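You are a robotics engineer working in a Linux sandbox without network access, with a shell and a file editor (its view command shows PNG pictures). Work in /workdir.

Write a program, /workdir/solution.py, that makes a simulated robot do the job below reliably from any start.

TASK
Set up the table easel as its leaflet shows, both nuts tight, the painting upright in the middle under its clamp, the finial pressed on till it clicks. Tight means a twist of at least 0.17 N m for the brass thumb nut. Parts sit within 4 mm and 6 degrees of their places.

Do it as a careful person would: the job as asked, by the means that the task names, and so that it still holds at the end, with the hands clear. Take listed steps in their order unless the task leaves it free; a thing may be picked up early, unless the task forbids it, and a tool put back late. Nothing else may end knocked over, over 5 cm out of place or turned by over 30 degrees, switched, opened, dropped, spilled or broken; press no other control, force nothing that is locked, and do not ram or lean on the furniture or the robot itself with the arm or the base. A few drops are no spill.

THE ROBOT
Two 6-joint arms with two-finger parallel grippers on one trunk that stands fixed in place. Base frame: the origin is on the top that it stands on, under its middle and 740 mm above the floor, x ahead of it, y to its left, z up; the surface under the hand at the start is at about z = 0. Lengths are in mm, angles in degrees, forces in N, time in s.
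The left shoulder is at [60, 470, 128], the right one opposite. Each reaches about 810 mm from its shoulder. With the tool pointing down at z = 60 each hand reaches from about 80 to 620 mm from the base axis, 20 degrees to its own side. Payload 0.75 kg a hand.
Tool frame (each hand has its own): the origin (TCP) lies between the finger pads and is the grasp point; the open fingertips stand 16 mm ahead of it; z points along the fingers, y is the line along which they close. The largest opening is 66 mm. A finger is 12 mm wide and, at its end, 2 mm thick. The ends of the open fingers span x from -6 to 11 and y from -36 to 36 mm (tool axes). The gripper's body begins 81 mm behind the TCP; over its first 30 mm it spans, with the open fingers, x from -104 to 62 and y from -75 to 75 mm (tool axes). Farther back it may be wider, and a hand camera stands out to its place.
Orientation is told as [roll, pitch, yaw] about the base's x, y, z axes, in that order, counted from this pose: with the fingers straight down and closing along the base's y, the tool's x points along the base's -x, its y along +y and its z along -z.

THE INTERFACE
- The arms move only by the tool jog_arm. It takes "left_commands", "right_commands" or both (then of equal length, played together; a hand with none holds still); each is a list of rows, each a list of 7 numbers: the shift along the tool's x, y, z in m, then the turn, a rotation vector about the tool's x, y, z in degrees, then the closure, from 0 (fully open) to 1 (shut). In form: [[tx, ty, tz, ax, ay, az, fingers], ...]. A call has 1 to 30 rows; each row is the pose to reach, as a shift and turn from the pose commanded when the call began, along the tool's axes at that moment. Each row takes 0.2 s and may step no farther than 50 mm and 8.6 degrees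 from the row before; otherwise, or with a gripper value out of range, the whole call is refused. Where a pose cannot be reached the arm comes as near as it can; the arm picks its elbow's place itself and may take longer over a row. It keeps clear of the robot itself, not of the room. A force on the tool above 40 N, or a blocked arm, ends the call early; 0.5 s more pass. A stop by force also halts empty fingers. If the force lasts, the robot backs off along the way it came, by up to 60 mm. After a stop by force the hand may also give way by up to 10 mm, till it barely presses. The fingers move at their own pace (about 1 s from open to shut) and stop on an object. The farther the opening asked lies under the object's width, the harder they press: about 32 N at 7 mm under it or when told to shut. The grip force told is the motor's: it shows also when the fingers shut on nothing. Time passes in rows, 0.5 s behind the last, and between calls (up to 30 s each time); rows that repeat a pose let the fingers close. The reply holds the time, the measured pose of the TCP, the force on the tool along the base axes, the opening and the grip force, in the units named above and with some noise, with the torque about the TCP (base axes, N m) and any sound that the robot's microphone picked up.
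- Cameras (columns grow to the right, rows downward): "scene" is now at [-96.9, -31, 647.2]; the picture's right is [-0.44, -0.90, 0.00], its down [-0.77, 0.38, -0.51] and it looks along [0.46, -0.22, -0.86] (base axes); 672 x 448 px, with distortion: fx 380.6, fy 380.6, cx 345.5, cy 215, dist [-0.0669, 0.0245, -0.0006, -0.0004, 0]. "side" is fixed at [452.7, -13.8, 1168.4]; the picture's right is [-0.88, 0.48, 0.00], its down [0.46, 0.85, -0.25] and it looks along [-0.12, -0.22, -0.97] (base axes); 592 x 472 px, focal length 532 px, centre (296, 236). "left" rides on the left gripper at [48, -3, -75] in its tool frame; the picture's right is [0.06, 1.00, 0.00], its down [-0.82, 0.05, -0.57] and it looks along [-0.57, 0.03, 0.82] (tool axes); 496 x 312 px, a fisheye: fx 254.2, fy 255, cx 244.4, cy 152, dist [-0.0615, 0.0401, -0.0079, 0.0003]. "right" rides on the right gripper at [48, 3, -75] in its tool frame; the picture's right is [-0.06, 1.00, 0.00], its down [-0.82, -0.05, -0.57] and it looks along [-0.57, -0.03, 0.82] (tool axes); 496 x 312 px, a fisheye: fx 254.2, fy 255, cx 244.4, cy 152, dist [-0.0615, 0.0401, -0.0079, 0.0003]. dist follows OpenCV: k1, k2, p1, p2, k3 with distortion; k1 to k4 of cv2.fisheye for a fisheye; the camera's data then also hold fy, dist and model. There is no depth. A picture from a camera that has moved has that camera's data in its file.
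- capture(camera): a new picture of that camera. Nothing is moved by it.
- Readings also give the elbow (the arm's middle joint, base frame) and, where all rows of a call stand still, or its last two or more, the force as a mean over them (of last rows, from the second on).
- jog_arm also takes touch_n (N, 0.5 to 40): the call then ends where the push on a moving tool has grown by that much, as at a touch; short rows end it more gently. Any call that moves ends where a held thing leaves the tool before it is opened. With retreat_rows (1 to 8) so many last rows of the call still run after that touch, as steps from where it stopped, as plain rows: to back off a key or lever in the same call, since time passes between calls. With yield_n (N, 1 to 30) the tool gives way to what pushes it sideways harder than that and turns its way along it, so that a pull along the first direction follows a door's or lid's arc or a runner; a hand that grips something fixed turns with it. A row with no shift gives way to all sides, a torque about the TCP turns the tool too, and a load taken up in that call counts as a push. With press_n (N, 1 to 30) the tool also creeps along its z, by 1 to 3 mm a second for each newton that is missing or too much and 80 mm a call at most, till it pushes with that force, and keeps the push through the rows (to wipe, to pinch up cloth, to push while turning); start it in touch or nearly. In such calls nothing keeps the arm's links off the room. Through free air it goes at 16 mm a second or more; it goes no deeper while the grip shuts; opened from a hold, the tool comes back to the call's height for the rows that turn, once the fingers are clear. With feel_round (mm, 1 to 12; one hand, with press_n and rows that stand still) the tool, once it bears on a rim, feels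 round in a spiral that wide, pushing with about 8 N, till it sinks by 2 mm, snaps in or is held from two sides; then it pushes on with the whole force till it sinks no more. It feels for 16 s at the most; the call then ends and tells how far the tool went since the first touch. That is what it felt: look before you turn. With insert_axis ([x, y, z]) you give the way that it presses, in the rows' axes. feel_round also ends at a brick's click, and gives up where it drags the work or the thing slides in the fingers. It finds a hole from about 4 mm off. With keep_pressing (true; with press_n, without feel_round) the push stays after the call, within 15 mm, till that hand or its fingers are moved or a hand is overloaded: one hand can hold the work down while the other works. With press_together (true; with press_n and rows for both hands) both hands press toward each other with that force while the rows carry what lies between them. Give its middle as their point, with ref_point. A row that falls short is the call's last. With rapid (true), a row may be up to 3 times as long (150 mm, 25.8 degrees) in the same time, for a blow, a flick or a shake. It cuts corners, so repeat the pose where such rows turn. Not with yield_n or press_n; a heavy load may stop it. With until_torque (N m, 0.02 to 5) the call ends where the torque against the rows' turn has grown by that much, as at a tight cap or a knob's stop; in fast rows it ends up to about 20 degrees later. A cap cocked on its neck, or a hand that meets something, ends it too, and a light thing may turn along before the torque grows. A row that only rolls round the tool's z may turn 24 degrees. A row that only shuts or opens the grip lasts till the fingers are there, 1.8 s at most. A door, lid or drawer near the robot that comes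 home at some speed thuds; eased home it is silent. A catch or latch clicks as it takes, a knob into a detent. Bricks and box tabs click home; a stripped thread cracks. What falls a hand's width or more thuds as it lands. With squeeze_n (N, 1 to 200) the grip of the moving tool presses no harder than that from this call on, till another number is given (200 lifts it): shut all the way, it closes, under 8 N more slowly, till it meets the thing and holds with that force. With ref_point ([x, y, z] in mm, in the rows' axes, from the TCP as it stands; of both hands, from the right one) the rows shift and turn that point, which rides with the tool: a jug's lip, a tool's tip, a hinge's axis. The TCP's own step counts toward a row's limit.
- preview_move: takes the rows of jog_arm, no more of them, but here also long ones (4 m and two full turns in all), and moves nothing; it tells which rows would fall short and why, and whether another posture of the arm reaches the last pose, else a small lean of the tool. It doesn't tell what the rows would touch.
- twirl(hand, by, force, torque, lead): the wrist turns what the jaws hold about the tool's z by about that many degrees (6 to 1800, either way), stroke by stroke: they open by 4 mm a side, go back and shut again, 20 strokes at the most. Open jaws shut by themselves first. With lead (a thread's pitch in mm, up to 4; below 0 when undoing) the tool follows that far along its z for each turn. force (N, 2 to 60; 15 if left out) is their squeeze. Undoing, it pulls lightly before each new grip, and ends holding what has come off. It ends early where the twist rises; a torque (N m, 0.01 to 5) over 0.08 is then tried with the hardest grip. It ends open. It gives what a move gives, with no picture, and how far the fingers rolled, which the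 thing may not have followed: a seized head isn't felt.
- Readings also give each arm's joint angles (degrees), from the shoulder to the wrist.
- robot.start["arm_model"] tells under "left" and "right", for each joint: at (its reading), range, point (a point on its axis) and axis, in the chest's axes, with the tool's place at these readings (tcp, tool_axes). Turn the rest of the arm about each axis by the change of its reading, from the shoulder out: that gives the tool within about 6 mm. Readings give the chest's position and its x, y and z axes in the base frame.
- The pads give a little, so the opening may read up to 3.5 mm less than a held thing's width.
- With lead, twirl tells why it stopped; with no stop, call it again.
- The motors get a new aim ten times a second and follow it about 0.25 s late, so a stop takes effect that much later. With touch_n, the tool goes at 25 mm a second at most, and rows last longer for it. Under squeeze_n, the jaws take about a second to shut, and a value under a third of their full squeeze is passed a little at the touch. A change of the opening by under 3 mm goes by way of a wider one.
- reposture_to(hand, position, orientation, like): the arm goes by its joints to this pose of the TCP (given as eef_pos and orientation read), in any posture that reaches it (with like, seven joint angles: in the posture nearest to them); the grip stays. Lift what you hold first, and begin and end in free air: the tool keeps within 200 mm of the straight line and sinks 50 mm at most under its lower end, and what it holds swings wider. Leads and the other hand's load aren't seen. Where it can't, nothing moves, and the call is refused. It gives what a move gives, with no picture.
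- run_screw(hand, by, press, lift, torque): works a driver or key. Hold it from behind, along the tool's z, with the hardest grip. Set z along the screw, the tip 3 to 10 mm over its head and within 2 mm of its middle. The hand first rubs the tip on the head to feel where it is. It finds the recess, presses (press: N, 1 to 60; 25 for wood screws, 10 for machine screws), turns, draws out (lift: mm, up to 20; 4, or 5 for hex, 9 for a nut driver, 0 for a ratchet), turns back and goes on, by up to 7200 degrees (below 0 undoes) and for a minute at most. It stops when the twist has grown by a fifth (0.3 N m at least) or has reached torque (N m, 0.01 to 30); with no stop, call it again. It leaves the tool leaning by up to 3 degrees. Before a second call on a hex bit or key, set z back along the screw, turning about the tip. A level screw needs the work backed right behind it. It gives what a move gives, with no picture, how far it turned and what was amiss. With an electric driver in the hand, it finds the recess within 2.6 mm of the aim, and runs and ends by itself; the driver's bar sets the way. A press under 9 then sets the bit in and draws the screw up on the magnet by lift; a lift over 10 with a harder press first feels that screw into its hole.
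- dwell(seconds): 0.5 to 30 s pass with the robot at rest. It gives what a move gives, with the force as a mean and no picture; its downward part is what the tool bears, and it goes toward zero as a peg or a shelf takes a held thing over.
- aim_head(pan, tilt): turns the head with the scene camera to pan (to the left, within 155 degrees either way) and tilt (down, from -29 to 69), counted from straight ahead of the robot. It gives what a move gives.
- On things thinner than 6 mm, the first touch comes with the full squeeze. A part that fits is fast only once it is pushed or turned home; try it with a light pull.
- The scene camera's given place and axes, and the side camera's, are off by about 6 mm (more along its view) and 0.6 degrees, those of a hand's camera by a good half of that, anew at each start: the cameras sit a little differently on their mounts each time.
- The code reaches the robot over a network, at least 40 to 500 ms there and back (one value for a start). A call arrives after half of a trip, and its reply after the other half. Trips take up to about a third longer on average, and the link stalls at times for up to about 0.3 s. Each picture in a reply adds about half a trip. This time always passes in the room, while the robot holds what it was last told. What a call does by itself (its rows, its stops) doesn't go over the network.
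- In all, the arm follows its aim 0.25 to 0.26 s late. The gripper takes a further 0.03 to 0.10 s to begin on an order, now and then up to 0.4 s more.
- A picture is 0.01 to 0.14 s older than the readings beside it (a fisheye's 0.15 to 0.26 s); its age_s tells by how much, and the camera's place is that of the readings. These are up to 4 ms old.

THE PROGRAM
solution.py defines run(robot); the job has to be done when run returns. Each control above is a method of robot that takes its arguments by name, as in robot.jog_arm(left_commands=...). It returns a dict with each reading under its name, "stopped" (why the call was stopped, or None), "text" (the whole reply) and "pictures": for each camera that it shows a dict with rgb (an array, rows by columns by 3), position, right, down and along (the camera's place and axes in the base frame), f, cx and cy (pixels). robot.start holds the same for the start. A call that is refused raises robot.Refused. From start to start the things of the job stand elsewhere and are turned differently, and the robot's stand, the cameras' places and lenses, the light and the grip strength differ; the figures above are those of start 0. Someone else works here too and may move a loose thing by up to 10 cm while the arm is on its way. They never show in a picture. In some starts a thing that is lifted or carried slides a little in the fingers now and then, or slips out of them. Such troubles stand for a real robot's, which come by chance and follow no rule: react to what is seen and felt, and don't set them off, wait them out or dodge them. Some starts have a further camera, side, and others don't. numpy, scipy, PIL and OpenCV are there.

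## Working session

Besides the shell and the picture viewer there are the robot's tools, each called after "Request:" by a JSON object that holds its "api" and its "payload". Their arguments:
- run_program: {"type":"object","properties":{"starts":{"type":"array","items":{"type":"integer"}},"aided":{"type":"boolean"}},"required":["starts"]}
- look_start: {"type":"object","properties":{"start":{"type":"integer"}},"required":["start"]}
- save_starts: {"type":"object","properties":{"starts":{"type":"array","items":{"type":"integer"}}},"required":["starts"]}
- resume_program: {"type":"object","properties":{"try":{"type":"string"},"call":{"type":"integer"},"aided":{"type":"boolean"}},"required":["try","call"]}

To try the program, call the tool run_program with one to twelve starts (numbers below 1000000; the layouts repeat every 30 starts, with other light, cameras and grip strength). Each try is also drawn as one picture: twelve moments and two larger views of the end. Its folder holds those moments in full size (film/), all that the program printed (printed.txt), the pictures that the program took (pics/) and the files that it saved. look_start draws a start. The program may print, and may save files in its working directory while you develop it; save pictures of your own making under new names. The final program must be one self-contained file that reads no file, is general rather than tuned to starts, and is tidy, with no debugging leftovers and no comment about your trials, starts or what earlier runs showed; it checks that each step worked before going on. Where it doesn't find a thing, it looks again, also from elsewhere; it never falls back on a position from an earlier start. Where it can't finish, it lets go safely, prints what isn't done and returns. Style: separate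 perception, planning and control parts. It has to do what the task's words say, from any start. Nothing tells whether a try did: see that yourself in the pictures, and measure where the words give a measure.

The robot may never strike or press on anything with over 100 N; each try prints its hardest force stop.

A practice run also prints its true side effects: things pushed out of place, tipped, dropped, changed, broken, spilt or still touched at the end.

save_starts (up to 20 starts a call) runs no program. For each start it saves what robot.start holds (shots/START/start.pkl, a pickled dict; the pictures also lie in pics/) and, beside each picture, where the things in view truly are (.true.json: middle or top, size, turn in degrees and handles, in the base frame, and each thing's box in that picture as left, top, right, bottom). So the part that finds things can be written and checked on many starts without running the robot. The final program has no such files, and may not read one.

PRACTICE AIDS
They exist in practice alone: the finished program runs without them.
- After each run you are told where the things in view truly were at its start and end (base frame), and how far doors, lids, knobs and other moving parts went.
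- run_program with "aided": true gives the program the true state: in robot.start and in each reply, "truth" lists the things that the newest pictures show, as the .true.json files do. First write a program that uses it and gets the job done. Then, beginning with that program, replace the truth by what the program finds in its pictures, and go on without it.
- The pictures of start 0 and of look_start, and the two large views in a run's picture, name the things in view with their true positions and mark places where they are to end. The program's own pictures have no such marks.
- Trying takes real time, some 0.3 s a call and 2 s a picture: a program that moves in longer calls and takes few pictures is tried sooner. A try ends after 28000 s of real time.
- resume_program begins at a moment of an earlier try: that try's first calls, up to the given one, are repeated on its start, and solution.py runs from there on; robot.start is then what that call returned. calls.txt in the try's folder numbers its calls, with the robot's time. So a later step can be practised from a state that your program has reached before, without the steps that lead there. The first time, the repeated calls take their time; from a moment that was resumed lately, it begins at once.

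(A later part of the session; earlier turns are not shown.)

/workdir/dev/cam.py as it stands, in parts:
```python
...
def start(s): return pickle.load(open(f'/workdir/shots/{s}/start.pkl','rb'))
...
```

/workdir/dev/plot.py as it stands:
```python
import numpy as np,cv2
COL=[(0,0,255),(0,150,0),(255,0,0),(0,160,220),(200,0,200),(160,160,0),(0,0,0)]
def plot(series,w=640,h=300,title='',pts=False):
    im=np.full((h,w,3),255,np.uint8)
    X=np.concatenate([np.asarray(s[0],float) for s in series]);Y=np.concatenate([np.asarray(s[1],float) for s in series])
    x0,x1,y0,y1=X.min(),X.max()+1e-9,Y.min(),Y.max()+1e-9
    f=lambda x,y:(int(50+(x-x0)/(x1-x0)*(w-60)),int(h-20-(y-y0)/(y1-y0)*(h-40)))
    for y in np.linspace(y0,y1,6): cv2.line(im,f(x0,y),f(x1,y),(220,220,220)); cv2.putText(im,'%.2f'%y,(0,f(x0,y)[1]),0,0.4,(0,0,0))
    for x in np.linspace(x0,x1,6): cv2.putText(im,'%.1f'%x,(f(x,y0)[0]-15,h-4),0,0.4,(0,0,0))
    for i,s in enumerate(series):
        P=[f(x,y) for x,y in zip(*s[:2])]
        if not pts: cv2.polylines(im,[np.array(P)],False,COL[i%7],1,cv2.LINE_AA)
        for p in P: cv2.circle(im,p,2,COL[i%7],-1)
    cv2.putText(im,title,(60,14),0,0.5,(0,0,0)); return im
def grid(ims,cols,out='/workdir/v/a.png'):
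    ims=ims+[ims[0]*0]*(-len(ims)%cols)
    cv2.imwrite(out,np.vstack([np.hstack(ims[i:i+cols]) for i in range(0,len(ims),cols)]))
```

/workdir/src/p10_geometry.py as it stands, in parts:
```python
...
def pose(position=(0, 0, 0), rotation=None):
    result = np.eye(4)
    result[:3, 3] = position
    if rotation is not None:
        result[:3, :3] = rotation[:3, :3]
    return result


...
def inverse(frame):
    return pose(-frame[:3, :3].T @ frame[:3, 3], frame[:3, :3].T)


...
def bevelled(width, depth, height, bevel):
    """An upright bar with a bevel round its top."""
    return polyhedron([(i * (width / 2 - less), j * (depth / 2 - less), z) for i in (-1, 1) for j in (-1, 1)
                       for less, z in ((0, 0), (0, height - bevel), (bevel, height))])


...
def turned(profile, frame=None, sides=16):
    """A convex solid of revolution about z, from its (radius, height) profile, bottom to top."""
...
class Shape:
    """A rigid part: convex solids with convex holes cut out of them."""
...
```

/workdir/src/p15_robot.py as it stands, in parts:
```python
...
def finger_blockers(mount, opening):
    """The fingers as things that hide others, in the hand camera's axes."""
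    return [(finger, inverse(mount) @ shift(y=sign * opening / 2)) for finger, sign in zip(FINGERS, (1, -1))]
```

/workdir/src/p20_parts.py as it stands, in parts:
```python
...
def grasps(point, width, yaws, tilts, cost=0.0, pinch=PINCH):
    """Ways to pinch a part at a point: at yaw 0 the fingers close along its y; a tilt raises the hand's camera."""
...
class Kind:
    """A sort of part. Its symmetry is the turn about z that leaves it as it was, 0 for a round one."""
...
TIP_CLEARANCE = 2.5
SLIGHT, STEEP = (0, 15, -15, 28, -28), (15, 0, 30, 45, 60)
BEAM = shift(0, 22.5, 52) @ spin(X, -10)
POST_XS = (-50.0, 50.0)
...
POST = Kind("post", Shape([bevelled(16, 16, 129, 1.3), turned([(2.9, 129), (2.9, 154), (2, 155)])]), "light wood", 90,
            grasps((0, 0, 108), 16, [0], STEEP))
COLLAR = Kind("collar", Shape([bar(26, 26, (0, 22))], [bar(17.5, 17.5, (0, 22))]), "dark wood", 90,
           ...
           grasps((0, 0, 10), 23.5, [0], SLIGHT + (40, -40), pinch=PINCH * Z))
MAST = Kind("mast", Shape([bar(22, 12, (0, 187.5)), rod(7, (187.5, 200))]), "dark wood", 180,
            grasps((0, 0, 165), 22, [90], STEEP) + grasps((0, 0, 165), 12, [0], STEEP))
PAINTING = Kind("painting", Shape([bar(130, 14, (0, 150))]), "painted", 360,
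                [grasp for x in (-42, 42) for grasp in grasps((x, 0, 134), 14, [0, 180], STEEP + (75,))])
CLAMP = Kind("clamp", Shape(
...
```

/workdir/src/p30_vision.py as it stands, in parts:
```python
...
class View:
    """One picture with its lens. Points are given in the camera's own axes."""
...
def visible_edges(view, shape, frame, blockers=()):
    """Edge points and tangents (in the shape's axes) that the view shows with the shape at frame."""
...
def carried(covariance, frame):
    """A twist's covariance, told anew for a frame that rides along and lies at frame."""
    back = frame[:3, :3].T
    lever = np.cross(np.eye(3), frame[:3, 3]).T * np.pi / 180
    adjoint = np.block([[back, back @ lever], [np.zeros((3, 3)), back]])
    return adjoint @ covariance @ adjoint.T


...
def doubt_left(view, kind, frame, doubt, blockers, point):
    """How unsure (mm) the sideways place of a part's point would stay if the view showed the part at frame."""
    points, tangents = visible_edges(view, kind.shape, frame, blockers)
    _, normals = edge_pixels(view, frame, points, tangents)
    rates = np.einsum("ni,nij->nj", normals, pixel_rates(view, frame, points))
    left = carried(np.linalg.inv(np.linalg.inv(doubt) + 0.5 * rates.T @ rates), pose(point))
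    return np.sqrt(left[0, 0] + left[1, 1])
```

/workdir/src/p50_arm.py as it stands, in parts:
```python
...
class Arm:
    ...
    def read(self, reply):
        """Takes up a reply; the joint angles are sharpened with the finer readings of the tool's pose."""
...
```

```bash
cd /workdir && cat dev/wrap.py dev/mk0.sh dev/mk.sh dev/lg.sh dev/dm.py dev/lib.py dev/t_plan.py dev/cam.py; ls; ls runs | tail -5
```

```text
"""Development harness: logging, overlays, checkpoints."""
import lib as L, pickle, time, os, traceback, numpy as np, cv2
from lib import *
class Proxy:
    def __init__(s,robot,n=0): s.r,s.n,s.start,s.t,s.truth=robot,n,robot.start,robot.start.get('t',0),robot.start.get('truth')
    def __getattr__(s,name):
        f=getattr(s.r,name)
        if name=='Refused': return f
        def call(**k):
            s.n+=1; r=f(**k); s.t=r.get('t',s.t); s.last=r
            if r.get('pictures'): s.pic=list(r['pictures'].values())[0]
            if r.get('truth') and r.get('pictures'): s.truth=r['truth']
            extra=[l for l in r['text'].split('\n') if l.strip() and not any(l.startswith(w) for w in ('t:','left_','right_','chest','head pan')) and 'joints allow' not in l]
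            if extra and name not in('capture','aim_head','preview_move'): log('   reply',name,' / '.join(extra)[:400])
            return r
        return call
MISS=True; P=None; FILE=None
def log(*a):
    global FILE
    if FILE is None: FILE=open('log.txt','w')
    print('[%d %.0fs]'%(P.n,P.t),*[np.round(x,1) if isinstance(x,np.ndarray) else round(float(x),2) if isinstance(x,(float,np.floating)) else x for x in a],file=FILE,flush=True)
def kindof(shape): return next((k.name for k in vars(L).values() if isinstance(k,Kind) and k.shape is shape),'fingers')
VIEWS=[]; FITS=[]; JOGS=[]
def flush():
    while VIEWS:
        n,v,items=VIEWS.pop(0)
        im=cv2.resize((255*(v.rgb[:,:,::-1]/255)**.8).astype(np.uint8),None,fx=2,fy=2,interpolation=cv2.INTER_CUBIC)
        for i,(sh,fr,bl) in enumerate(items):
            Q,_=visible_edges(v,sh,fr,bl)
            if len(Q):
                for u in (v.project(apply(fr,Q))+.5)*2-.5: cv2.circle(im,(int(u[0]*16),int(u[1]*16)),13,[(255,0,0),(0,0,255),(0,200,0),(255,0,255),(255,255,0)][i%5],-1,cv2.LINE_AA,4)
        cv2.imwrite('dbg_%03d.jpg'%n,im[::-1,::-1] if v.fisheye else im,[cv2.IMWRITE_JPEG_QUALITY,92])
def install():
    s0=L.search_shape
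    def search(view,shape,guess,cov,blockers=(),tries=3,**k):
        f=s0(view,shape,guess,cov,blockers,tries,**k)
        if getattr(L,'QUIET',False): return f
        if not VIEWS or VIEWS[-1][1] is not view: flush(); VIEWS.append((P.n,view,[]))
        FITS.append(dict(n=P.n,pic=P.pic,pose=view.pose,kind=kindof(shape),guess=guess,cov=cov,fit=tuple(f),blockers=[(kindof(a) if a not in FINGERS else FINGERS.index(a),b) for a,b in blockers]))
        VIEWS[-1][2].append((shape,f.frame,blockers))
        if shape is not OPEN_FINGERS: log('   fit',kindof(shape),'%.2f/%d'%(f.share,f.count),to_twist(inverse(guess)@f.frame))
        return f
    L.search_shape=search
    def traced(cls,name,show):
        f=getattr(cls,name)
        def g(self,*a,**k):
            r=f(self,*a,**k); show(self,r,*a,**k); return r
        setattr(cls,name,g)
    traced(Job,'choose_work',lambda j,r,st:log(' work',r[0].frame[:3,3],r[1].side,'cost',r[1].cost,'tilt',np.degrees(np.arctan2(r[1].grasp.tool[2,0],-r[1].grasp.tool[2,2])),'w',r[1].grasp.width,'relay' if r[2] is not None else ''))
    traced(Job,'calibrate',lambda j,r,arm:log(' calibrated',arm.offsets,to_twist(inverse(NOMINAL_MOUNT[arm.side])@arm.mount),j.easel['base'].frame[:3,3],yaw_of(j.easel['base'].frame)))
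    traced(Job,'pick',lambda j,r,arm,th,plan:log(' picked',arm.opening,'q',arm.joints.round()))
    traced(Job,'bring',lambda j,r,arm,st:log(' brought; release',r[1],'q',arm.joints.round()))
    traced(Arm,'jog',lambda a,r,*x,**k:JOGS.append(dict(n=P.n,t=P.t,side=a.side,aim=a.aim,reading=a.reading,offsets=a.offsets,F=np.r_[a.reply[a.side+'_force'],a.reply[a.side+'_wrist_torque']],trim=a.trim.copy())))
    traced(Arm,'push',lambda a,r,line,h,*x,**k:MISS and (h<5 or abs(r[2]-h)>2.5) and log('     push',h,'->',r[:3],'F',np.array(a.reply[a.side+'_force']).round()))
    traced(Job,'check_seated',lambda j,r,*a:log(' SEATED',r[0].share,r[0].count,r[1]))
    traced(Job,'regrip',lambda j,r,*a:log('  regrip',r))
    traced(Arm,'roll',lambda a,r,ang,**k:abs(ang)<5 and log('  twist %.2f'%a.twist,a.joints[5]))
    traced(Arm,'may_reach',lambda a,r,*x:r or log('  may not reach'))
    m0=Arm.miss
    def miss(self,frame,in_hand=np.eye(4)):
        r=m0(self,frame,in_hand)
        if self.held and MISS==2: log('     miss',r,'F',np.array(self.reply[self.side+'_force']).round(),self.opening)
        return r
    Arm.miss=miss
def save(job,i):
    KINDS={id(k):n for n,k in vars(L).items() if isinstance(k,Kind)}
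    class Pk(pickle.Pickler):
        def persistent_id(s,o):
            if o is P: return 'robot'
            if isinstance(o,Kind): return KINDS[id(o)]
    for a in job.arms.values(): a.heard=''
    with open('ck_%s.pkl'%i,'wb') as f: Pk(f).dump((P.n,job))
    log('== checkpoint',i)
def load(robot,path):
    global P
    P=Proxy(robot)
    class Up(pickle.Unpickler):
        def persistent_load(s,n): return P if n=='robot' else getattr(L,n)
    P.n,job=Up(open(path,'rb')).load(); P.job=job
    for t in job.things: t.__dict__.setdefault('failed_picks',[])
    return job
def begin(robot):
    global P
    P=Proxy(robot); return Job(P)
def aided_survey(job):
    from truth import things_from_truth
    P.aim_head(pan=-28,tilt=58); P.capture(camera='scene'); T=list(P.truth)+list(P.start['truth']); rng=np.random.default_rng(0)
    job.things=things_from_truth(T)
    for t in job.things: t.frame=t.frame@lying(*rng.normal(size=3)*(4,4,2))
    y=-592 if max(t.frame[1,3] for t in job.things if t.kind is BASE)>-190 else -640
    job.fixtures=Bulk.joined([FIXTURES,Bulk.of([(-600,900),(-900,y),(0,1200)])])
def steps(job,a,b):
    try:
        for i in range(a,b):
            log('STEP',i,STEPS[i].name); job.mount(STEPS[i]); save(job,i+1)
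    except Exception: log(traceback.format_exc()[-900:])
    finish()
def finish():
    pickle.dump(FITS,open('fits.pkl','wb')); pickle.dump(JOGS,open('jogs.pkl','wb')); flush(); print('cpu %.0f'%time.process_time())
#!/bin/bash
cat > /workdir/solution.py <<E
import sys; sys.path.insert(0,'/workdir/dev')
import wrap as W
from lib import *
def run(robot):
    W.install(); Job.survey=W.aided_survey; job=W.begin(robot); job.prepare(); job.use('right'); W.save(job,0); W.steps(job,0,$1)
E
#!/bin/bash
# mk.sh RUN FROM TO : dev solution resuming from a checkpoint
cat > /workdir/solution.py <<E
import sys; sys.path.insert(0,'/workdir/dev')
import wrap as W
from lib import *
def run(robot):
    W.install(); job=W.load(robot,'/workdir/runs/$1/ck_$2.pkl'); W.steps(job,$2,$3)
E
grep "checkpoint $2\$" /workdir/runs/$1/log.txt
#!/bin/bash
# lg.sh RUN [grep pattern]
cat /workdir/runs/$1*/log.txt | sed 's/  */ /g; s/\[ /[/g; s/ \]/]/g; s/-0\. /0 /g; s/\. / /g' | grep -E "${2:-.}" | cut -c1-${3:-150}
import pickle,cv2,sys,glob,numpy as np
# dm.py RUN cols scale n1[:x,y,w,h] n2 ...
run=glob.glob(f'/workdir/runs/{sys.argv[1]}*')[0]; cols=int(sys.argv[2]); k=float(sys.argv[3]); ims=[]
for a in sys.argv[4:]:
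    n,*c=a.split(':'); im=cv2.imread(f'{run}/dbg_{int(n):03d}.jpg') if n[0]!='p' else None
    if n[0]=='p':
        pic=next(f['pic'] for f in pickle.load(open(run+'/fits.pkl','rb')) if f['n']==int(n[1:])); im=np.asarray(pic['rgb'])[:,:,::-1]
        im=cv2.resize(im[::-1,::-1] if pic.get('model')=='fisheye' else im,None,fx=2,fy=2,interpolation=cv2.INTER_CUBIC)
    if c: x,y,w,h=map(int,c[0].split(',')); im=im[y:y+h,x:x+w]
    im=cv2.resize(im,None,fx=k,fy=k,interpolation=cv2.INTER_CUBIC if k>1 else cv2.INTER_AREA) if not ims else cv2.resize(im,ims[0].shape[1::-1],interpolation=cv2.INTER_CUBIC if k>1 else cv2.INTER_AREA)
    cv2.putText(im,n,(5,18),0,0.6,(0,0,255),2); ims.append(im)
ims+=[ims[0]*0]*(-len(ims)%cols)
cv2.imwrite('/workdir/v/a.png',np.vstack([np.hstack(ims[i:i+cols]) for i in range(0,len(ims),cols)]))
import glob as _g, sys, os, pickle, json
sys.path.insert(0,'/workdir/dev')
for _f in sorted(_g.glob('/workdir/src/p*.py')): exec(compile(open(_f).read(),_f,'exec'))
import cam as C
from plot import plot, grid
np.set_printoptions(suppress=True,linewidth=200,precision=3)
def edge_rates(v,fr,P,nm): return np.einsum('ni,nij->nj',nm,pixel_rates(v,fr,P))
def V(run,n,side='right'):
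    d=_g.glob(f'/workdir/runs/{run}*')[0]
    return View(C.loadpic(f'{d}/pics/{n:03d}_{side}.png'))
def overlay(view,items,k=2,box=None,blockers=(),flip=False,gamma=1.0,label=None):
    im=cv2.resize((255*(view.rgb[:,:,::-1]/255)**gamma).astype(np.uint8),None,fx=k,fy=k,interpolation=cv2.INTER_CUBIC)
    cols=[(255,0,0),(0,0,255),(0,160,0),(255,0,255),(0,255,255),(255,255,0)]
    for i,(sh,fr) in enumerate(items):
        P,T=visible_edges(view,sh,fr,list(blockers)+[it for j,it in enumerate(items) if j!=i])
        if len(P)==0: continue
        for u in (view.project(apply(fr,P))+0.5)*k-0.5: cv2.circle(im,(int(u[0]*16),int(u[1]*16)),14,cols[i%6],-1,cv2.LINE_AA,4)
    if box is not None:
        x,y,w,h=[int(v) for v in box]; x=int(np.clip(x,0,view.size[0]-w)); y=int(np.clip(y,0,view.size[1]-h)); im=im[y*k:(y+h)*k,x*k:(x+w)*k]
    im=np.ascontiguousarray(im[::-1,::-1] if flip else im)
    if label: cv2.putText(im,label,(4,16),0,0.55,(0,0,255),2)
    return im
def around(view,fr,p,w,h):
    u=view.project(apply(fr,p)); return (u[0]-w/2,u[1]-h/2,w,h)
def refine(make,par,obs,iters=4,reach=2.0,fixed=(),psig=3.0,verbose=True):
    """Joint fit of shape parameters and per-picture poses. obs: list of dict(view,frame,blockers,guess,cov)."""
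    names=[k for k in par if k not in fixed]; par=dict(par); p0=dict(par)
    for it in range(iters):
        sh=make(**par); alts=[make(**dict(par,**{k:par[k]+0.02})) for k in names]
        n=len(names); H=np.eye(n)/psig**2; g=np.array([p0[k]-par[k] for k in names])/psig**2
        for o in obs:
            f=fit_shape(o['view'],sh,o['guess'],o['cov'],o.get('blockers',()),o['frame'],reaches=(reach,reach,1.5)); o['frame']=fr=f.frame; o['fit']=f; v=o['view']
            P,T=visible_edges(v,sh,fr,o.get('blockers',()))
            if len(P)<8: continue
            px,nm=edge_pixels(v,fr,P,T); off,cl=find_edges(v,px,nm,reach); J=edge_rates(v,fr,P,nm)
            from scipy.spatial import cKDTree
            eye=inverse(fr)[:3,3]; K=[]
            for a in alts:
                Q,TQ,_=a.edges(eye); d,i=cKDTree(np.c_[Q,2*abs(TQ)]).query(np.c_[P,2*abs(T)]); D=Q[i]-P; D-=T*(D*T).sum(1)[:,None]; D[np.linalg.norm(D,axis=1)>0.15]=0
                K.append(((v.project(apply(fr,P+D))-px)*nm).sum(1)/0.02)
            K=np.array(K).T; w=cl/(1+(off/(0.4*reach))**2)**2
            A=J.T@(J*w[:,None])+np.linalg.inv(o['cov']); B=K.T@(J*w[:,None])
            H+=K.T@(K*w[:,None])-B@np.linalg.solve(A,B.T); g+=K.T@(w*off)-B@np.linalg.solve(A,J.T@(w*off)-np.linalg.solve(o['cov'],to_twist(inverse(o['guess'])@fr)))
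        d=np.linalg.solve(H,g)
        for k,x in zip(names,d): par[k]+=x
    sd=np.sqrt(np.diag(np.linalg.inv(H)))
    if verbose: print('  '.join('%s=%.2f(%.2f)'%(k,par[k],s) for k,s in zip(names,sd)))
    return par
import sys,time; sys.path.insert(0,'/workdir/dev')
from lib import *
from truth import things_from_truth
for s in map(int,sys.argv[1:]) if len(sys.argv)>1 else range(30):
    things=things_from_truth(C.truth(s)); base=[t for t in things if t.kind is BASE][0]; base.step=BASE_STEP; easel={'base':base}; out=[]; t0=time.time()
    for st in STEPS:
        seat=seat_for(st,easel); best=None
        for th in [t for t in things if t.kind is st.kind and t.step is None]:
            obs=Bulk.joined([FIXTURES,Bulk.of([(-600,900),(-900,-592 if s%30 in (10,13,14,16,17,23,24,28) else -640),(0,1200)])]+[t.bulk for t in things if t is not th])
            for side in SIDES:
                p=plan_transfer(side,th,st,seat,obs)
                if best is None or p.cost<best[0].cost: best=(p,th,obs)
                if p.cost<11: break
        if best is None: out.append('?'); th=Thing(st.kind,seat); things.append(th)
        else:
            p,th,obs=best
            if p.grasp is None:
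                r=min((plan_relay(side,th,st,seat,obs) for side in SIDES),key=lambda r:r[0].cost)
                out.append('%s:NONE'%st.kind.name[:3] if r[1] is None else '%s:RELAY-%s%.1f(%d,%d)'%(st.kind.name[:3],r[0].side[0],r[0].cost,*r[1][:2,3]))
            else:
                like,rel=choose_seating(p.side,st,seat,inverse(p.grasp.tool),p.grasp.width,obs).label
                g=p.grasp.tool; tilt=np.degrees(np.arctan2(g[2,0],-g[2,2]))
                if p.cost>4.5 and (st.kind not in (COLLAR,LEDGE) or p.cost>8) or p.side=='left': out.append('%s%s:%.1f/%d%s'%(st.kind.name[:3],'(L)'*(p.side=='left'),p.cost,round(tilt),'+%d'%rel if rel else ''))
        th.frame,th.step=seat,st; easel[st.name]=th
    print(s,' '.join(out),'%.0fs'%(time.time()-t0),flush=True)
import numpy as np, cv2, json, pickle
def camR(p):
    R=np.array([p['right'],p['down'],p['along']],float).T
    u,_,vt=np.linalg.svd(R); return u@vt
def project(p,P,R=None,pos=None):
    R=camR(p) if R is None else R; pos=np.array(p['position']) if pos is None else pos
    q=(np.atleast_2d(P)-pos)@R
    fy=p.get('fy',p['f']); d=p.get('dist')
    if p.get('model')=='fisheye':
        r=np.hypot(q[:,0],q[:,1]); th=np.arctan2(r,q[:,2])
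        td=th*(1+d[0]*th**2+d[1]*th**4+d[2]*th**6+d[3]*th**8)
        s=td/np.maximum(r,1e-9); x,y=q[:,0]*s,q[:,1]*s
    else:
        x,y=q[:,0]/q[:,2],q[:,1]/q[:,2]
        if d is not None:
            r2=x*x+y*y; k=1+d[0]*r2+d[1]*r2**2+d[4]*r2**3
            x,y=x*k+2*d[2]*x*y+d[3]*(r2+2*x*x), y*k+d[2]*(r2+2*y*y)+2*d[3]*x*y
    return np.c_[p['f']*x+p['cx'],fy*y+p['cy']]
def rays(p,uv,R=None):
    R=camR(p) if R is None else R
    uv=np.atleast_2d(uv).astype(float); fy=p.get('fy',p['f']); d=p.get('dist')
    x=(uv[:,0]-p['cx'])/p['f']; y=(uv[:,1]-p['cy'])/fy
    if p.get('model')=='fisheye':
        td=np.hypot(x,y); th=td.copy()
        for _ in range(20): th=td/(1+d[0]*th**2+d[1]*th**4+d[2]*th**6+d[3]*th**8)
        s=np.sin(th)/np.maximum(td,1e-9); q=np.c_[x*s,y*s,np.cos(th)]
    else:
        if d is not None:
            x0,y0=x.copy(),y.copy()
            for _ in range(20):
                r2=x*x+y*y; k=1+d[0]*r2+d[1]*r2**2+d[4]*r2**3
                x,y=(x0-2*d[2]*x*y-d[3]*(r2+2*x*x))/k,(y0-d[2]*(r2+2*y*y)-2*d[3]*x*y)/k
        q=np.c_[x,y,np.ones_like(x)]; q/=np.linalg.norm(q,axis=1)[:,None]
    return q@R.T
def onplane(p,uv,z=0):
    r=rays(p,uv); o=np.array(p['position']); return o+r*((z-o[2])/r[:,2])[:,None]
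def tri(ps,uvs):
    A=np.zeros((3,3));b=np.zeros(3)
    for p,uv in zip(ps,uvs):
        r=rays(p,uv)[0]; M=np.eye(3)-np.outer(r,r); A+=M; b+=M@np.array(p['position'])
    return np.linalg.solve(A,b)
def start(s): return pickle.load(open(f'/workdir/shots/{s}/start.pkl','rb'))
def truth(s):
    import glob
    T={}
    for f in sorted(glob.glob(f'/workdir/shots/{s}/pics/*.true.json')):
        for t in json.load(open(f))['things']: T[(t['name'],tuple(t['centre']))]=t
    return list(T.values())
def loadpic(path):
    p=json.load(open(path[:-4]+'.json')); p['rgb']=cv2.imread(path)[:,:,::-1].copy(); return p
dev
pics
runs
shots
solution.py
src
start0
v
021_start2
022_start2
023_start2
024_start2
025_start2
```

```bash
cd /workdir && dev/lg.sh 025 . 160 | awk '/STEP 8/{f=1} f' | head -60; python3 dev/dm.py 025 2 0.75 390 398 410 420 2>&1 | tail -3; ls runs/025_start2 | head -60
```

```text
[377 610s] STEP 8 mast
[377 610s] work [445.4 -400.5 6.] right cost 2.62 tilt 30.0 w 12 
[380 619s] fit mast 0.51/37 [-3.4 2.1 0 0 0 -0.4]
[383 621s] fit mast 0.61/41 [-1.1 0.1 0 0 0 0.2]
[388 631s] picked 10.9 q [-5 6 85 29 92 84.]
[390 635s] fit mast 0.65/45 [-3.4 0.7 -0.3 0.2 1.8 -0.2]
[390 635s] fit base 0.92/156 [-0.4 -0.6 0 0 0 -0.]
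[390 635s] fit head rail 0.62/94 [0.6 -1.1 -0.2 0.3 -0.4 -0.6]
[390 635s] fit ledge 0.81/122 [-0.4 -0.6 0.1 0.3 0 -0.1]
[391 638s] brought; release 0.0 q [25 3 66 32 107 124.]
[396 646s] push -4.0 -> [-0.2 -1.1 -0.1] F [2 1 5.]
[397 647s] push 4.0 -> [-0.7 0 3.6] F [-3 -1 -3.]
[398 647s] fit mast 0.66/45 [1.8 -0.4 0.4 -0.2 -0.6 -0.2]
[398 647s] fit base 0.95/222 [-0.1 -0.2 -0.1 0 0 0.]
[398 647s] fit head rail 0.47/29 [-2.1 -0.1 0.2 0 0.3 0.1]
[398 647s] fit ledge 0.68/50 [-0.1 -1 0.1 -0.1 0 -0.1]
[400 651s] push -4.0 -> [-1.4 -0.9 0.3] F [5 1 10.]
[401 652s] push 4.0 -> [-0.7 -0.2 5.8] F [-4 -1 -4.]
[402 652s] fit mast 0.65/44 [0.2 0.5 0 0.2 -0.1 -0.]
[402 652s] fit base 0.92/211 [-0.4 0.4 -0.3 0 0 -0.]
[402 652s] fit head rail 0.47/27 [0.8 -0.4 0.1 0 -0.1 0.1]
[402 652s] fit ledge 0.67/49 [0.1 -1.1 0.1 -0.1 0 0.]
[404 657s] push -4.0 -> [-0.2 -1 0.4] F [0 -1 2.]
[405 658s] push 4.0 -> [-0.8 -0.2 4.8] F [-2 -1 -4.]
[406 658s] fit mast 0.66/45 [0.1 0 0.3 0 0 -0.1]
[406 658s] fit base 0.92/212 [-0.1 -0.4 -0.1 0 0 0.]
[406 658s] fit head rail 0.52/30 [0.7 0.1 -0.1 0 -0.1 0.2]
[406 658s] fit ledge 0.58/42 [-0.1 -1.3 0.1 0 0 -0.1]
[408 663s] push -4.0 -> [-0.6 0.2 0.6] F [3 0 7.]
[409 664s] push 4.0 -> [-0.7 1.8 2.8] F [1 -1 1.]
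[410 664s] fit mast 0.64/46 [18.5 -1.5 0.9 -0.5 -5.8 0.3]
[410 664s] fit base 0.91/209 [0.3 0 0 0 0 0.]
[410 664s] fit head rail 0.47/29 [1.1 0.1 0.1 0 -0.2 0.]
[410 664s] fit ledge 0.61/44 [0 -1 0.1 -0.1 0 -0.]
[413 671s] push -4.0 -> [0 -0.8 -0.1] F [4 -1 7.]
[414 672s] push 4.0 -> [-0.2 0 3.] F [-2 -1 -3.]
[415 672s] fit mast 0.70/55 [6.5 -0.4 0.4 -0.1 -2 0.3]
[415 672s] fit base 0.96/157 [0.1 0.1 0.2 0 0 0.]
[415 672s] fit head rail 0.55/32 [0.4 -0.9 0.2 0.1 0 -0.7]
[415 672s] fit ledge 0.61/44 [0.3 -0.7 0.1 -0.1 -0.1 -0.4]
[420 680s] push -4.0 -> [0 -0.7 -0.6] F [2 0 5.]
[421 681s] push 4.0 -> [0.2 -0.1 4.4] F [-4 -2 -3.]
[422 681s] fit mast 0.75/55 [-3.1 0.1 -0.1 0 0.9 -0.1]
[422 681s] fit base 0.96/133 [-0.1 0.1 -0.1 0 0 -0.]
[422 681s] fit head rail 0.62/40 [0.7 -1.1 0.1 0.1 -0.1 -0.7]
[422 681s] fit ledge 0.71/46 [0.2 -0.9 0.1 -0.1 -0.1 -0.5]
[427 689s] push -4.0 -> [-0.3 0 -0.2] F [3 0 3.]
[428 690s] push 4.0 -> [0.8 -0.6 5.] F [-3 -1 -3.]
[429 690s] fit mast 0.70/56 [2.2 -0.1 0 0 -0.7 0.]
[429 690s] fit base 0.95/144 [0.2 0 0.1 0 0 0.1]
[429 690s] fit head rail 0.59/35 [0.7 -0.9 0.1 0.1 -0.1 -0.9]
[429 690s] fit ledge 0.71/51 [-0.2 -0.7 0.1 -0.1 0.1 -0.7]
[434 698s] push -4.0 -> [0.7 -2 -0.1] F [2 1 5.]
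[435 699s] push 4.0 -> [-0.3 -0.8 4.1] F [-2 -1 -3.]
[436 699s] fit mast 0.78/62 [0.3 0 0 0 -0.1 -0.2]
[436 699s] fit base 0.96/133 [-0.3 -0.4 0.2 0 0 0.]
[436 699s] fit head rail 0.71/40 [0.9 -0.8 0 0.1 -0.2 -0.5]
[436 699s] fit ledge 0.66/45 [-0.2 2.5 -0.1 -0.3 0.2 0.8]
[439 705s] push -4.0 -> [0.8 -1.3 -0.3] F [2 -1 3.]
[440 706s] push 4.0 -> [0.1 0.3 3.7] F [-2 0 -2.]
                                                                                                              ~~~~~~~~~~^^^^^^^^^^^^^^^^^^^^^^^^^^^^^^^^^^^^^^^^^^^^^^^^^^^^^^^^^^^^^^^^^^^^^^^^^^^^^^^^^
cv2.error: OpenCV(4.12.0) /io/opencv/modules/imgproc/src/resize.cpp:4208: error: (-215:Assertion failed) !ssize.empty() in function 'resize'

calls.txt
ck_8.pkl
dbg_293.jpg
dbg_296.jpg
dbg_305.jpg
dbg_311.jpg
dbg_315.jpg
dbg_321.jpg
dbg_328.jpg
dbg_335.jpg
dbg_341.jpg
dbg_347.jpg
dbg_354.jpg
dbg_360.jpg
dbg_377.jpg
dbg_380.jpg
dbg_383.jpg
dbg_390.jpg
dbg_398.jpg
dbg_402.jpg
dbg_406.jpg
dbg_410.jpg
dbg_415.jpg
dbg_422.jpg
dbg_429.jpg
dbg_436.jpg
dbg_441.jpg
dbg_449.jpg
dbg_458.jpg
dbg_463.jpg
dbg_469.jpg
dbg_474.jpg
dbg_479.jpg
dbg_484.jpg
dbg_488.jpg
dbg_497.jpg
dbg_505.jpg
dbg_513.jpg
dbg_518.jpg
dbg_520.jpg
dbg_524.jpg
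dbg_533.jpg
dbg_538.jpg
film
film.png
fits.pkl
jogs.pkl
log.txt
pics
printed.txt
solution.py
```

View /workdir/start0/pics/000_scene.png

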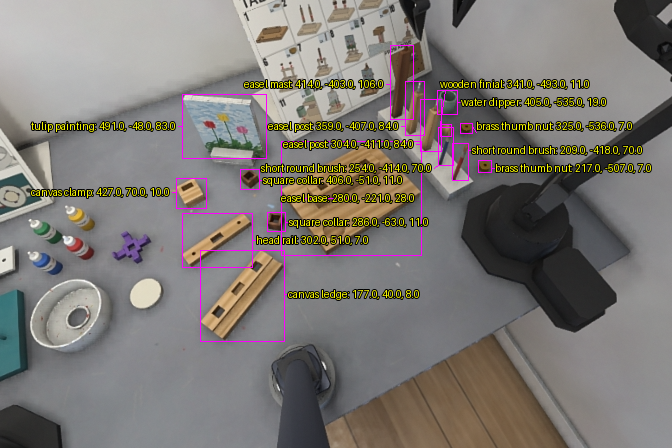

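```bash
cd /workdir && python3 dev/dm.py 025 2 0.8 390 398 410 422 2>&1 | tail -3
```

```text
(no output)
```

View /workdir/v/a.png

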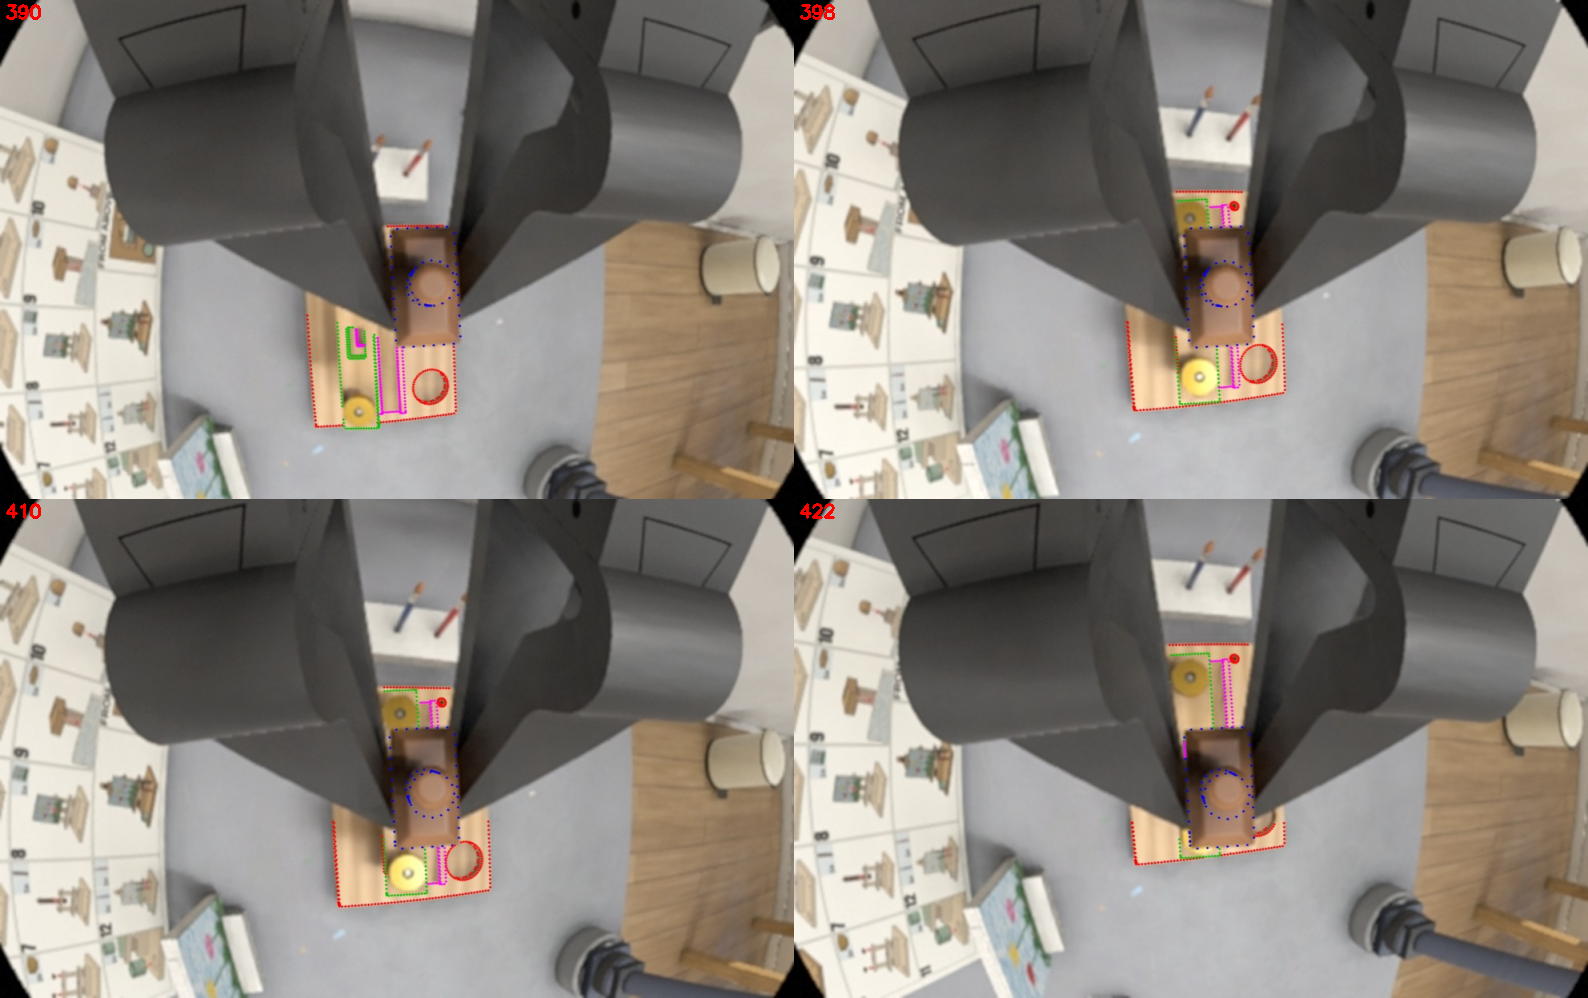

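```bash
cd /workdir && cat > dev/t_blind.py <<'E'
import sys; sys.path.insert(0,'/workdir/dev')
from lib import *
v=View(C.start(0)['pictures']['right'])
M=NOMINAL_MOUNT['right']
def row(kind,pt,w,yaw,tilts,pts=((0,0,0),)):
    out=[]
    for g,t in zip(grasps(pt,w,[yaw],tilts),tilts):
        ih=inverse(g.tool); d=carried(SLIP,pose(-PINCH)@ih)
        fr=inverse(M)@ih; bl=finger_blockers(M,w-1)
        n=len(visible_edges(v,kind.shape,fr,bl)[0])
        out.append('%d:%s/%d%s'%(t,','.join('%.2f'%doubt_left(v,kind,fr,d,bl,np.array(p)) for p in pts),n,'' if HAND_BULK.at(g.tool).gap(kind.shape.bulk)>3 else 'X'))
    print(kind.name,pt,w,yaw,' '.join(out))
T=(-15,0,8,15,22,30,38,45,52,60,75)
row(POST,(0,0,108),16,0,T)
for z in (175,165,150,135): row(MAST,(0,0,z),22,90,T); row(MAST,(0,0,z),12,0,T)
row(RED_BRUSH,(0,0,76),7.3,0,T)
for x in (-42,0,42): row(PAINTING,(x,0,134),14,0,T,((-60,0,0),(60,0,0)))
T=(-40,-28,-15,0,15,28,40)
row(CLAMP,(0,9,14),40,90,T,((0,11.5,0),)); row(CLAMP,(0,9,14),40,270,T,((0,11.5,0),)); row(CLAMP,(0,0,12),49,0,T,((0,11.5,0),))
row(FINIAL,(0,0,9),22,0,T); row(DIPPER,(0,0,27),40,0,T)
E
python3 dev/t_blind.py
```

```text
post (0, 0, 108) 16 0 -15:0.42/175 0:0.40/167 8:0.49/113 15:0.70/80 22:0.71/76 30:0.93/77 38:0.71/76 45:0.58/101 52:0.43/147 60:0.40/178 75:0.44/162
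mast (0, 0, 175) 22 90 -15:1.29/139 0:0.53/136 8:0.78/100 15:2.05/79 22:2.10/80 30:3.17/67 38:2.06/79 45:1.11/94 52:0.61/123 60:0.49/155 75:0.47/172
mast (0, 0, 175) 12 0 -15:2.00/136 0:0.76/124 8:1.31/96 15:2.06/77 22:3.23/70 30:3.23/67 38:2.03/77 45:1.94/81 52:0.94/108 60:0.68/139 75:0.62/170
mast (0, 0, 165) 22 90 -15:1.15/144 0:0.48/142 8:0.68/105 15:1.53/85 22:1.77/79 30:2.71/67 38:1.70/81 45:0.88/99 52:0.54/128 60:0.45/162 75:0.45/170
mast (0, 0, 165) 12 0 -15:1.78/141 0:0.69/128 8:1.04/99 15:1.78/76 22:2.77/69 30:2.76/67 38:1.75/76 45:1.50/86 52:0.82/111 60:0.64/144 75:0.60/170
mast (0, 0, 150) 22 90 -15:0.98/152 0:0.43/150 8:0.56/115 15:0.96/93 22:1.34/80 30:2.07/67 38:1.20/86 45:0.65/107 52:0.47/136 60:0.41/164 75:0.43/152
mast (0, 0, 150) 12 0 -15:1.47/149 0:0.61/136 8:0.82/102 15:1.36/79 22:2.13/69 30:2.11/67 38:1.37/76 45:1.04/90 52:0.68/118 60:0.57/148 75:0.56/150
mast (0, 0, 135) 22 90 -15:0.40/166 0:0.39/156 8:0.47/123 15:0.67/100 22:0.99/83 30:1.49/67 38:0.80/93 45:0.53/103 52:0.43/116 60:0.39/126 75:0.72/103
mast (0, 0, 135) 12 0 -15:1.23/154 0:0.54/143 8:0.65/110 15:0.99/80 22:1.55/69 30:1.51/67 38:1.07/73 45:0.79/84 52:0.60/97 60:0.54/115 75:0.86/101
red brush (0, 0, 76) 7.3 0 -15:0.50/133 0:0.49/124 8:0.47/116 15:0.49/99 22:0.56/96 30:0.73/65 38:0.47/105 45:0.46/120 52:0.48/125 60:0.50/114 75:0.56/111
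painting (-42, 0, 134) 14 0 -15:0.77,0.81/171 0:0.84,0.91/147 8:3.00,3.02/117 15:4.13,4.14/93 22:4.25,4.26/84 30:4.23,4.24/79 38:4.13,4.14/74 45:3.92,3.93/72 52:3.63,3.65/71 60:3.27,3.28/71X 75:2.76,2.77/73X
painting (0, 0, 134) 14 0 -15:3.14,3.14/93 0:3.22,3.22/88 8:3.32,3.31/87 15:3.43,3.43/86 22:3.52,3.52/86 30:3.59,3.58/87 38:3.61,3.61/87 45:3.62,3.62/83 52:4.42,4.42/86 60:4.29,4.30/92 75:2.68,2.69/112
painting (42, 0, 134) 14 0 -15:3.40,3.38/61 0:4.40,4.38/57 8:5.03,5.01/55 15:5.37,5.35/55 22:5.64,5.61/55 30:5.80,5.77/56 38:5.86,5.83/56 45:2.90,2.86/65 52:2.35,2.24/77 60:0.75,0.61/123 75:0.50,0.45/205
clamp (0, 9, 14) 40 90 -40:0.22/164 -28:0.22/167 -15:0.21/176 0:0.17/202 15:0.19/161 28:0.18/158 40:0.16/192
clamp (0, 9, 14) 40 270 -40:0.28/162 -28:0.26/170 -15:0.23/178 0:0.19/202 15:0.17/192 28:0.18/156 40:0.19/160
clamp (0, 0, 12) 49 0 -40:0.24/184 -28:0.22/186 -15:0.19/200 0:0.16/204 15:0.16/204 28:0.19/157 40:0.16/200
finial (0, 0, 9) 22 0 -40:0.87/34 -28:0.69/35 -15:0.68/26 0:0.51/24 15:2.37/2 28:0.83/6 40:2.46/2
dipper (0, 0, 27) 40 0 -40:0.31/136 -28:0.27/154 -15:0.24/161 0:0.24/146 15:0.22/162 28:0.25/128 40:0.30/121
```

```bash
cd /workdir && python3 dev/dm.py 025 4 2 p380:400,200,200,240 p383:400,200,200,240 p398:430,240,200,240 398:430,240,200,240
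```

```text
(no output)
```

View /workdir/v/a.png

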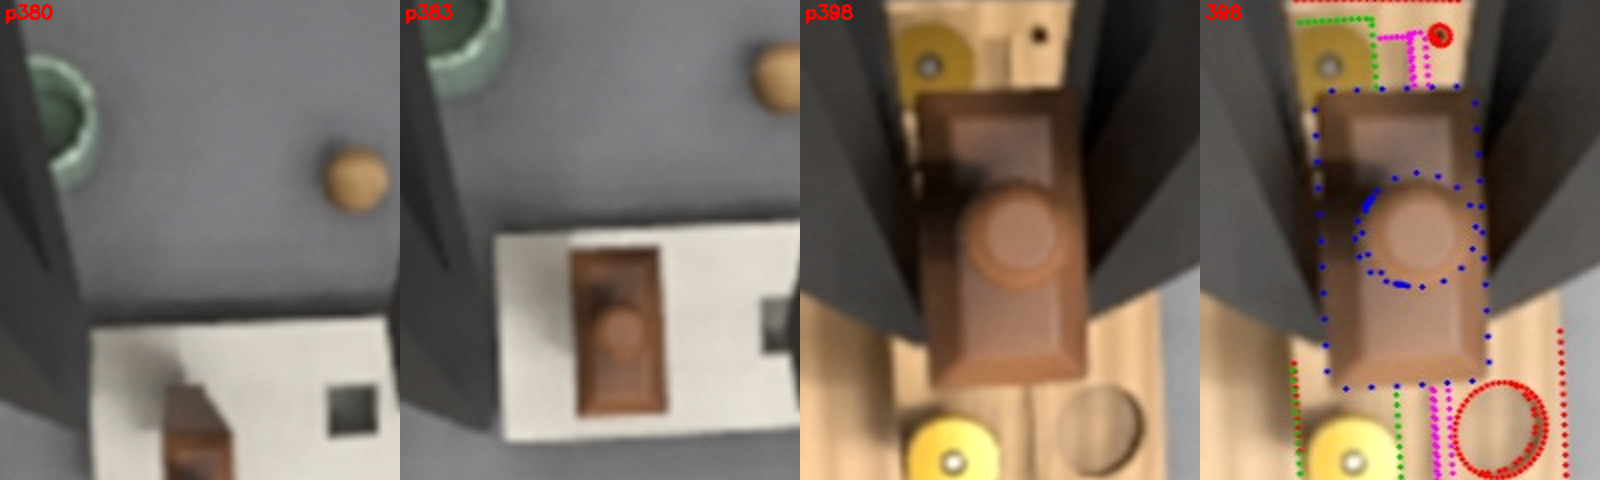

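```bash
cd /workdir && python3 - <<'E'
import re
p='src/p20_parts.py'; s=open(p).read()
s=s.replace('''MAST = Kind("mast", Shape([bar(22, 12, (0, 187.5)), rod(7, (187.5, 200))]), "dark wood", 180,
            grasps((0, 0, 165), 22, [90], STEEP) + grasps((0, 0, 165), 12, [0], STEEP))''','''MAST = Kind("mast", Shape([bevelled(22, 12, 188, 2.3), turned([(3.4, 188), (3.4, 199), (2.3, 200)])]), "dark wood", 180,
            grasps((0, 0, 140), 22, [90], ASKANCE) + grasps((0, 0, 140), 12, [0], ASKANCE, cost=0.5))''')
s=s.replace('''SLIGHT, STEEP = (0, 15, -15, 28, -28), (15, 0, 30, 45, 60)
''','''SLIGHT, STEEP, ASKANCE = (0, 15, -15, 28, -28), (15, 0, 30, 45, 60), (0, 10, 46, 60)
"""Tilts of the hand. Between the ones named askance, its camera looks along a tall part and can't see the foot."""
''')
s=s.replace("grasps((0, 0, 108), 16, [0], STEEP))","grasps((0, 0, 108), 16, [0], ASKANCE + (18,)))")
s=s.replace('''[grasp for x in (-42, 42) for grasp in grasps((x, 0, 134), 14, [0, 180], STEEP + (75,))])''','''[grasp for x, yaw in ((-46, 0), (46, 180)) for grasp in grasps((x, 0, 134), 14, [yaw], (0, -12))
                 + grasps((-x, 0, 134), 14, [yaw], (62, 75))])''')
open(p,'w').write(s)
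E
dev/mk.sh 025_start2 8 15; python3 dev/t_plan.py 2 0 1 3 4 5
```

```text
[377 610s] == checkpoint 8
2 nut:5.0/0 cla:6.8/28 7s
0 cla:RELAY-l2.7(180,0) 12s
1 nut:NONE cla:RELAY-l2.3(240,0) 11s
3 nut:5.1/0 mas:6.2/46 pai(L):4.2/62 cla:4.5/-28 6s
4 nut:RELAY-r2.6(150,-60) pai(L):8.1/75 cla:6.8/-28 8s
5 nut:NONE cla:RELAY-l2.4(240,0) 12s
```

Request:
{"api": "resume_program", "payload": {"try": "025_start2", "call": 377, "aided": true}}

```text
start 2: the program ran to its end; ended at 696 s after 59 calls; force stops 0; side effects: ez mast is still touched; picture: runs/026_start2/film.png
truly, at the start (base frame, mm): easel base middle [261.0, -224.0, 28.0], turned -84.0 degrees; easel post middle [338.0, -398.0, 84.0], turned -89.0 degrees; square collar middle [351.0, -59.0, 11.0], turned -111.0 degrees; easel post middle [393.0, -397.0, 84.0], turned -89.0 degrees; square collar middle [303.0, -51.0, 11.0], turned -103.0 degrees; canvas ledge middle [162.0, 0.0, 8.0], turned -109.0 degrees; head rail middle [275.0, 50.0, 7.0], turned -83.0 degrees; easel mast middle [448.0, -395.0, 106.0], turned -89.0 degrees; tulip painting middle [453.0, -41.0, 83.0], turned -78.0 degrees; canvas clamp middle [363.0, 103.0, 10.0], turned -79.0 degrees; water dipper middle [496.0, -494.0, 19.0], turned -119.0 degrees; short round brush middle [243.0, -400.0, 70.0], turned -89.0 degrees; short round brush middle [288.0, -399.0, 70.0], turned -89.0 degrees; brass thumb nut middle [216.0, -469.0, 7.0], turned -22.0 degrees; brass thumb nut middle [279.0, -510.0, 7.0], turned 2.0 degrees; wooden finial middle [386.0, -476.0, 11.0], turned 21.0 degrees
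truly, at the end (base frame, mm): easel base middle [261.0, -225.0, 28.0], turned -84.0 degrees; easel post middle [298.0, -271.0, 105.0], turned -85.0 degrees; easel post middle [288.0, -172.0, 105.0], turned -86.0 degrees; canvas ledge middle [278.0, -223.0, 83.0], turned -84.0 degrees; head rail middle [304.0, -221.0, 162.0], turned -84.0 degrees; easel mast middle [307.0, -221.0, 181.0], turned 95.0 degrees; tulip painting middle [453.0, -41.0, 83.0], turned -78.0 degrees; canvas clamp middle [363.0, 103.0, 10.0], turned -79.0 degrees; water dipper middle [496.0, -494.0, 19.0], turned -119.0 degrees; short round brush middle [243.0, -400.0, 70.0], turned -89.0 degrees; short round brush middle [288.0, -399.0, 70.0], turned -89.0 degrees; brass thumb nut middle [311.0, -270.0, 176.0], turned -176.0 degrees; brass thumb nut middle [301.0, -171.0, 176.0], turned 111.0 degrees; wooden finial middle [386.0, -476.0, 11.0], turned 21.0 degrees; peg block middle [348.0, -398.0, 14.0], turned -89.0 degrees; slotted block middle [453.0, -41.0, 14.0], turned -78.0 degrees
cpu 10
```

```bash
cd /workdir && dev/lg.sh 026 . 160 | head -70
```

```text
[377 609s] STEP 8 mast
[377 609s] work [445.4 -400.5 6.] right cost 3.88 tilt 10.0 w 22 
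[380 613s] fit mast 0.67/45 [-3 2.6 0.1 0 0 -1.1]
[383 616s] fit mast 0.63/50 [-0.1 0.2 0.1 0 0 0.4]
[388 626s] picked 20.9 q [10 14 73 1 102 9.]
[391 636s] fit mast 0.77/89 [-0.2 -0.5 1.6 -0.1 0.1 0.3]
[391 636s] fit base 0.95/269 [-0.5 0.6 -0.3 0 0 0.1]
[391 636s] fit head rail 0.72/142 [0.5 -1.2 0 0.3 -0.2 0.1]
[391 636s] fit ledge 0.69/171 [-0.2 -1.3 0.1 -0.1 0 -0.2]
[392 640s] brought; release 0.0 q [42 7 59 1 114 -142.]
[398 648s] push -4.0 -> [0.2 0.3 -3.5] F [1 1 1.]
[399 649s] push -6.5 -> [0.2 0.3 -10.4] F [1 0 0.]
[400 649s] fit mast 0.70/80 [0.2 1.1 0.1 0.4 -0.1 -0.1]
[410 666s] push -4.0 -> [-0.1 0.3 -3.1] F [2 2 1.]
[411 667s] push -6.5 -> [-0.8 0.6 -8.] F [-3 -2 -3.]
[412 667s] fit mast 0.69/78 [0.1 0.8 0.1 0.3 0 0.1]
[413 669s] push -2.5 -> [0.6 0.2 2.7] F [3 2 7.]
[415 671s] fit mast 0.71/79 [-0.5 0.1 0 0.1 0.2 0.]
[416 673s] push -2.5 -> [0.4 -0.3 2.7] F [2 2 7.]
[418 674s] fit mast 0.73/70 [-0.5 0.8 0 0.3 0.2 -0.3]
[419 676s] push -2.5 -> [-0.1 -0.3 2.5] F [1 0 4.]
[421 678s] fit mast 0.73/69 [-0.1 0.6 0.1 0.3 0.1 0.]
[422 680s] push -2.5 -> [1.6 -1.2 2.7] F [3 2 8.]
[424 682s] fit mast 0.74/69 [-0.7 1.1 0 0.5 0.3 0.]
[425 684s] push -2.5 -> [-0.3 -0.8 2.8] F [3 2 7.]
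[427 685s] fit mast 0.75/68 [-0.3 1.2 0.1 0.5 0.1 -0.1]
[428 687s] push -2.31 -> [0.7 -1.5 2.7] F [3 2 8.]
[430 689s] fit mast 0.76/69 [-0.3 0.5 0 0.2 0.1 0.3]
[431 691s] push -2.5 -> [0.7 0 2.8] F [1 1 6.]
[433 692s] fit mast 0.76/69 [-0.1 1 0 0.4 0.1 -0.]
[434 694s] push -2.5 -> [-0.5 -1.8 2.8] F [2 0 8.]
[436 696s] fit mast 0.71/65 [-0.2 0.8 0.1 0.3 0.1 -0.1]
[436 696s] Traceback (most recent call last):
 File "/workdir/dev/wrap.py", line 95, in steps
 log('STEP',i,STEPS[i].name); job.mount(STEPS[i]); save(job,i+1)
 ~~~~~~~~~^^^^^^^^^^
 File "/workdir/src/p60_job.py", line 309, in mount
 self.lower(arm, step, release)
 ~~~~~~~~~~^^^^^^^^^^^^^^^^^^^^
 File "/workdir/src/p60_job.py", line 235, in lower
 self.slide(arm, seat_for(step, self.easel) @ shift(*aside), release or -2.5)
 ~~~~~~~~~~^^^^^^^^^^^^^^^^^^^^^^^^^^^^^^^^^^^^^^^^^^^^^^^^^^^^^^^^^^^^^^^^^^
 File "/workdir/src/p60_job.py", line 225, in slide
 raise Setback("the part binds on its way down")
lib.Setback: the part binds on its way down
```

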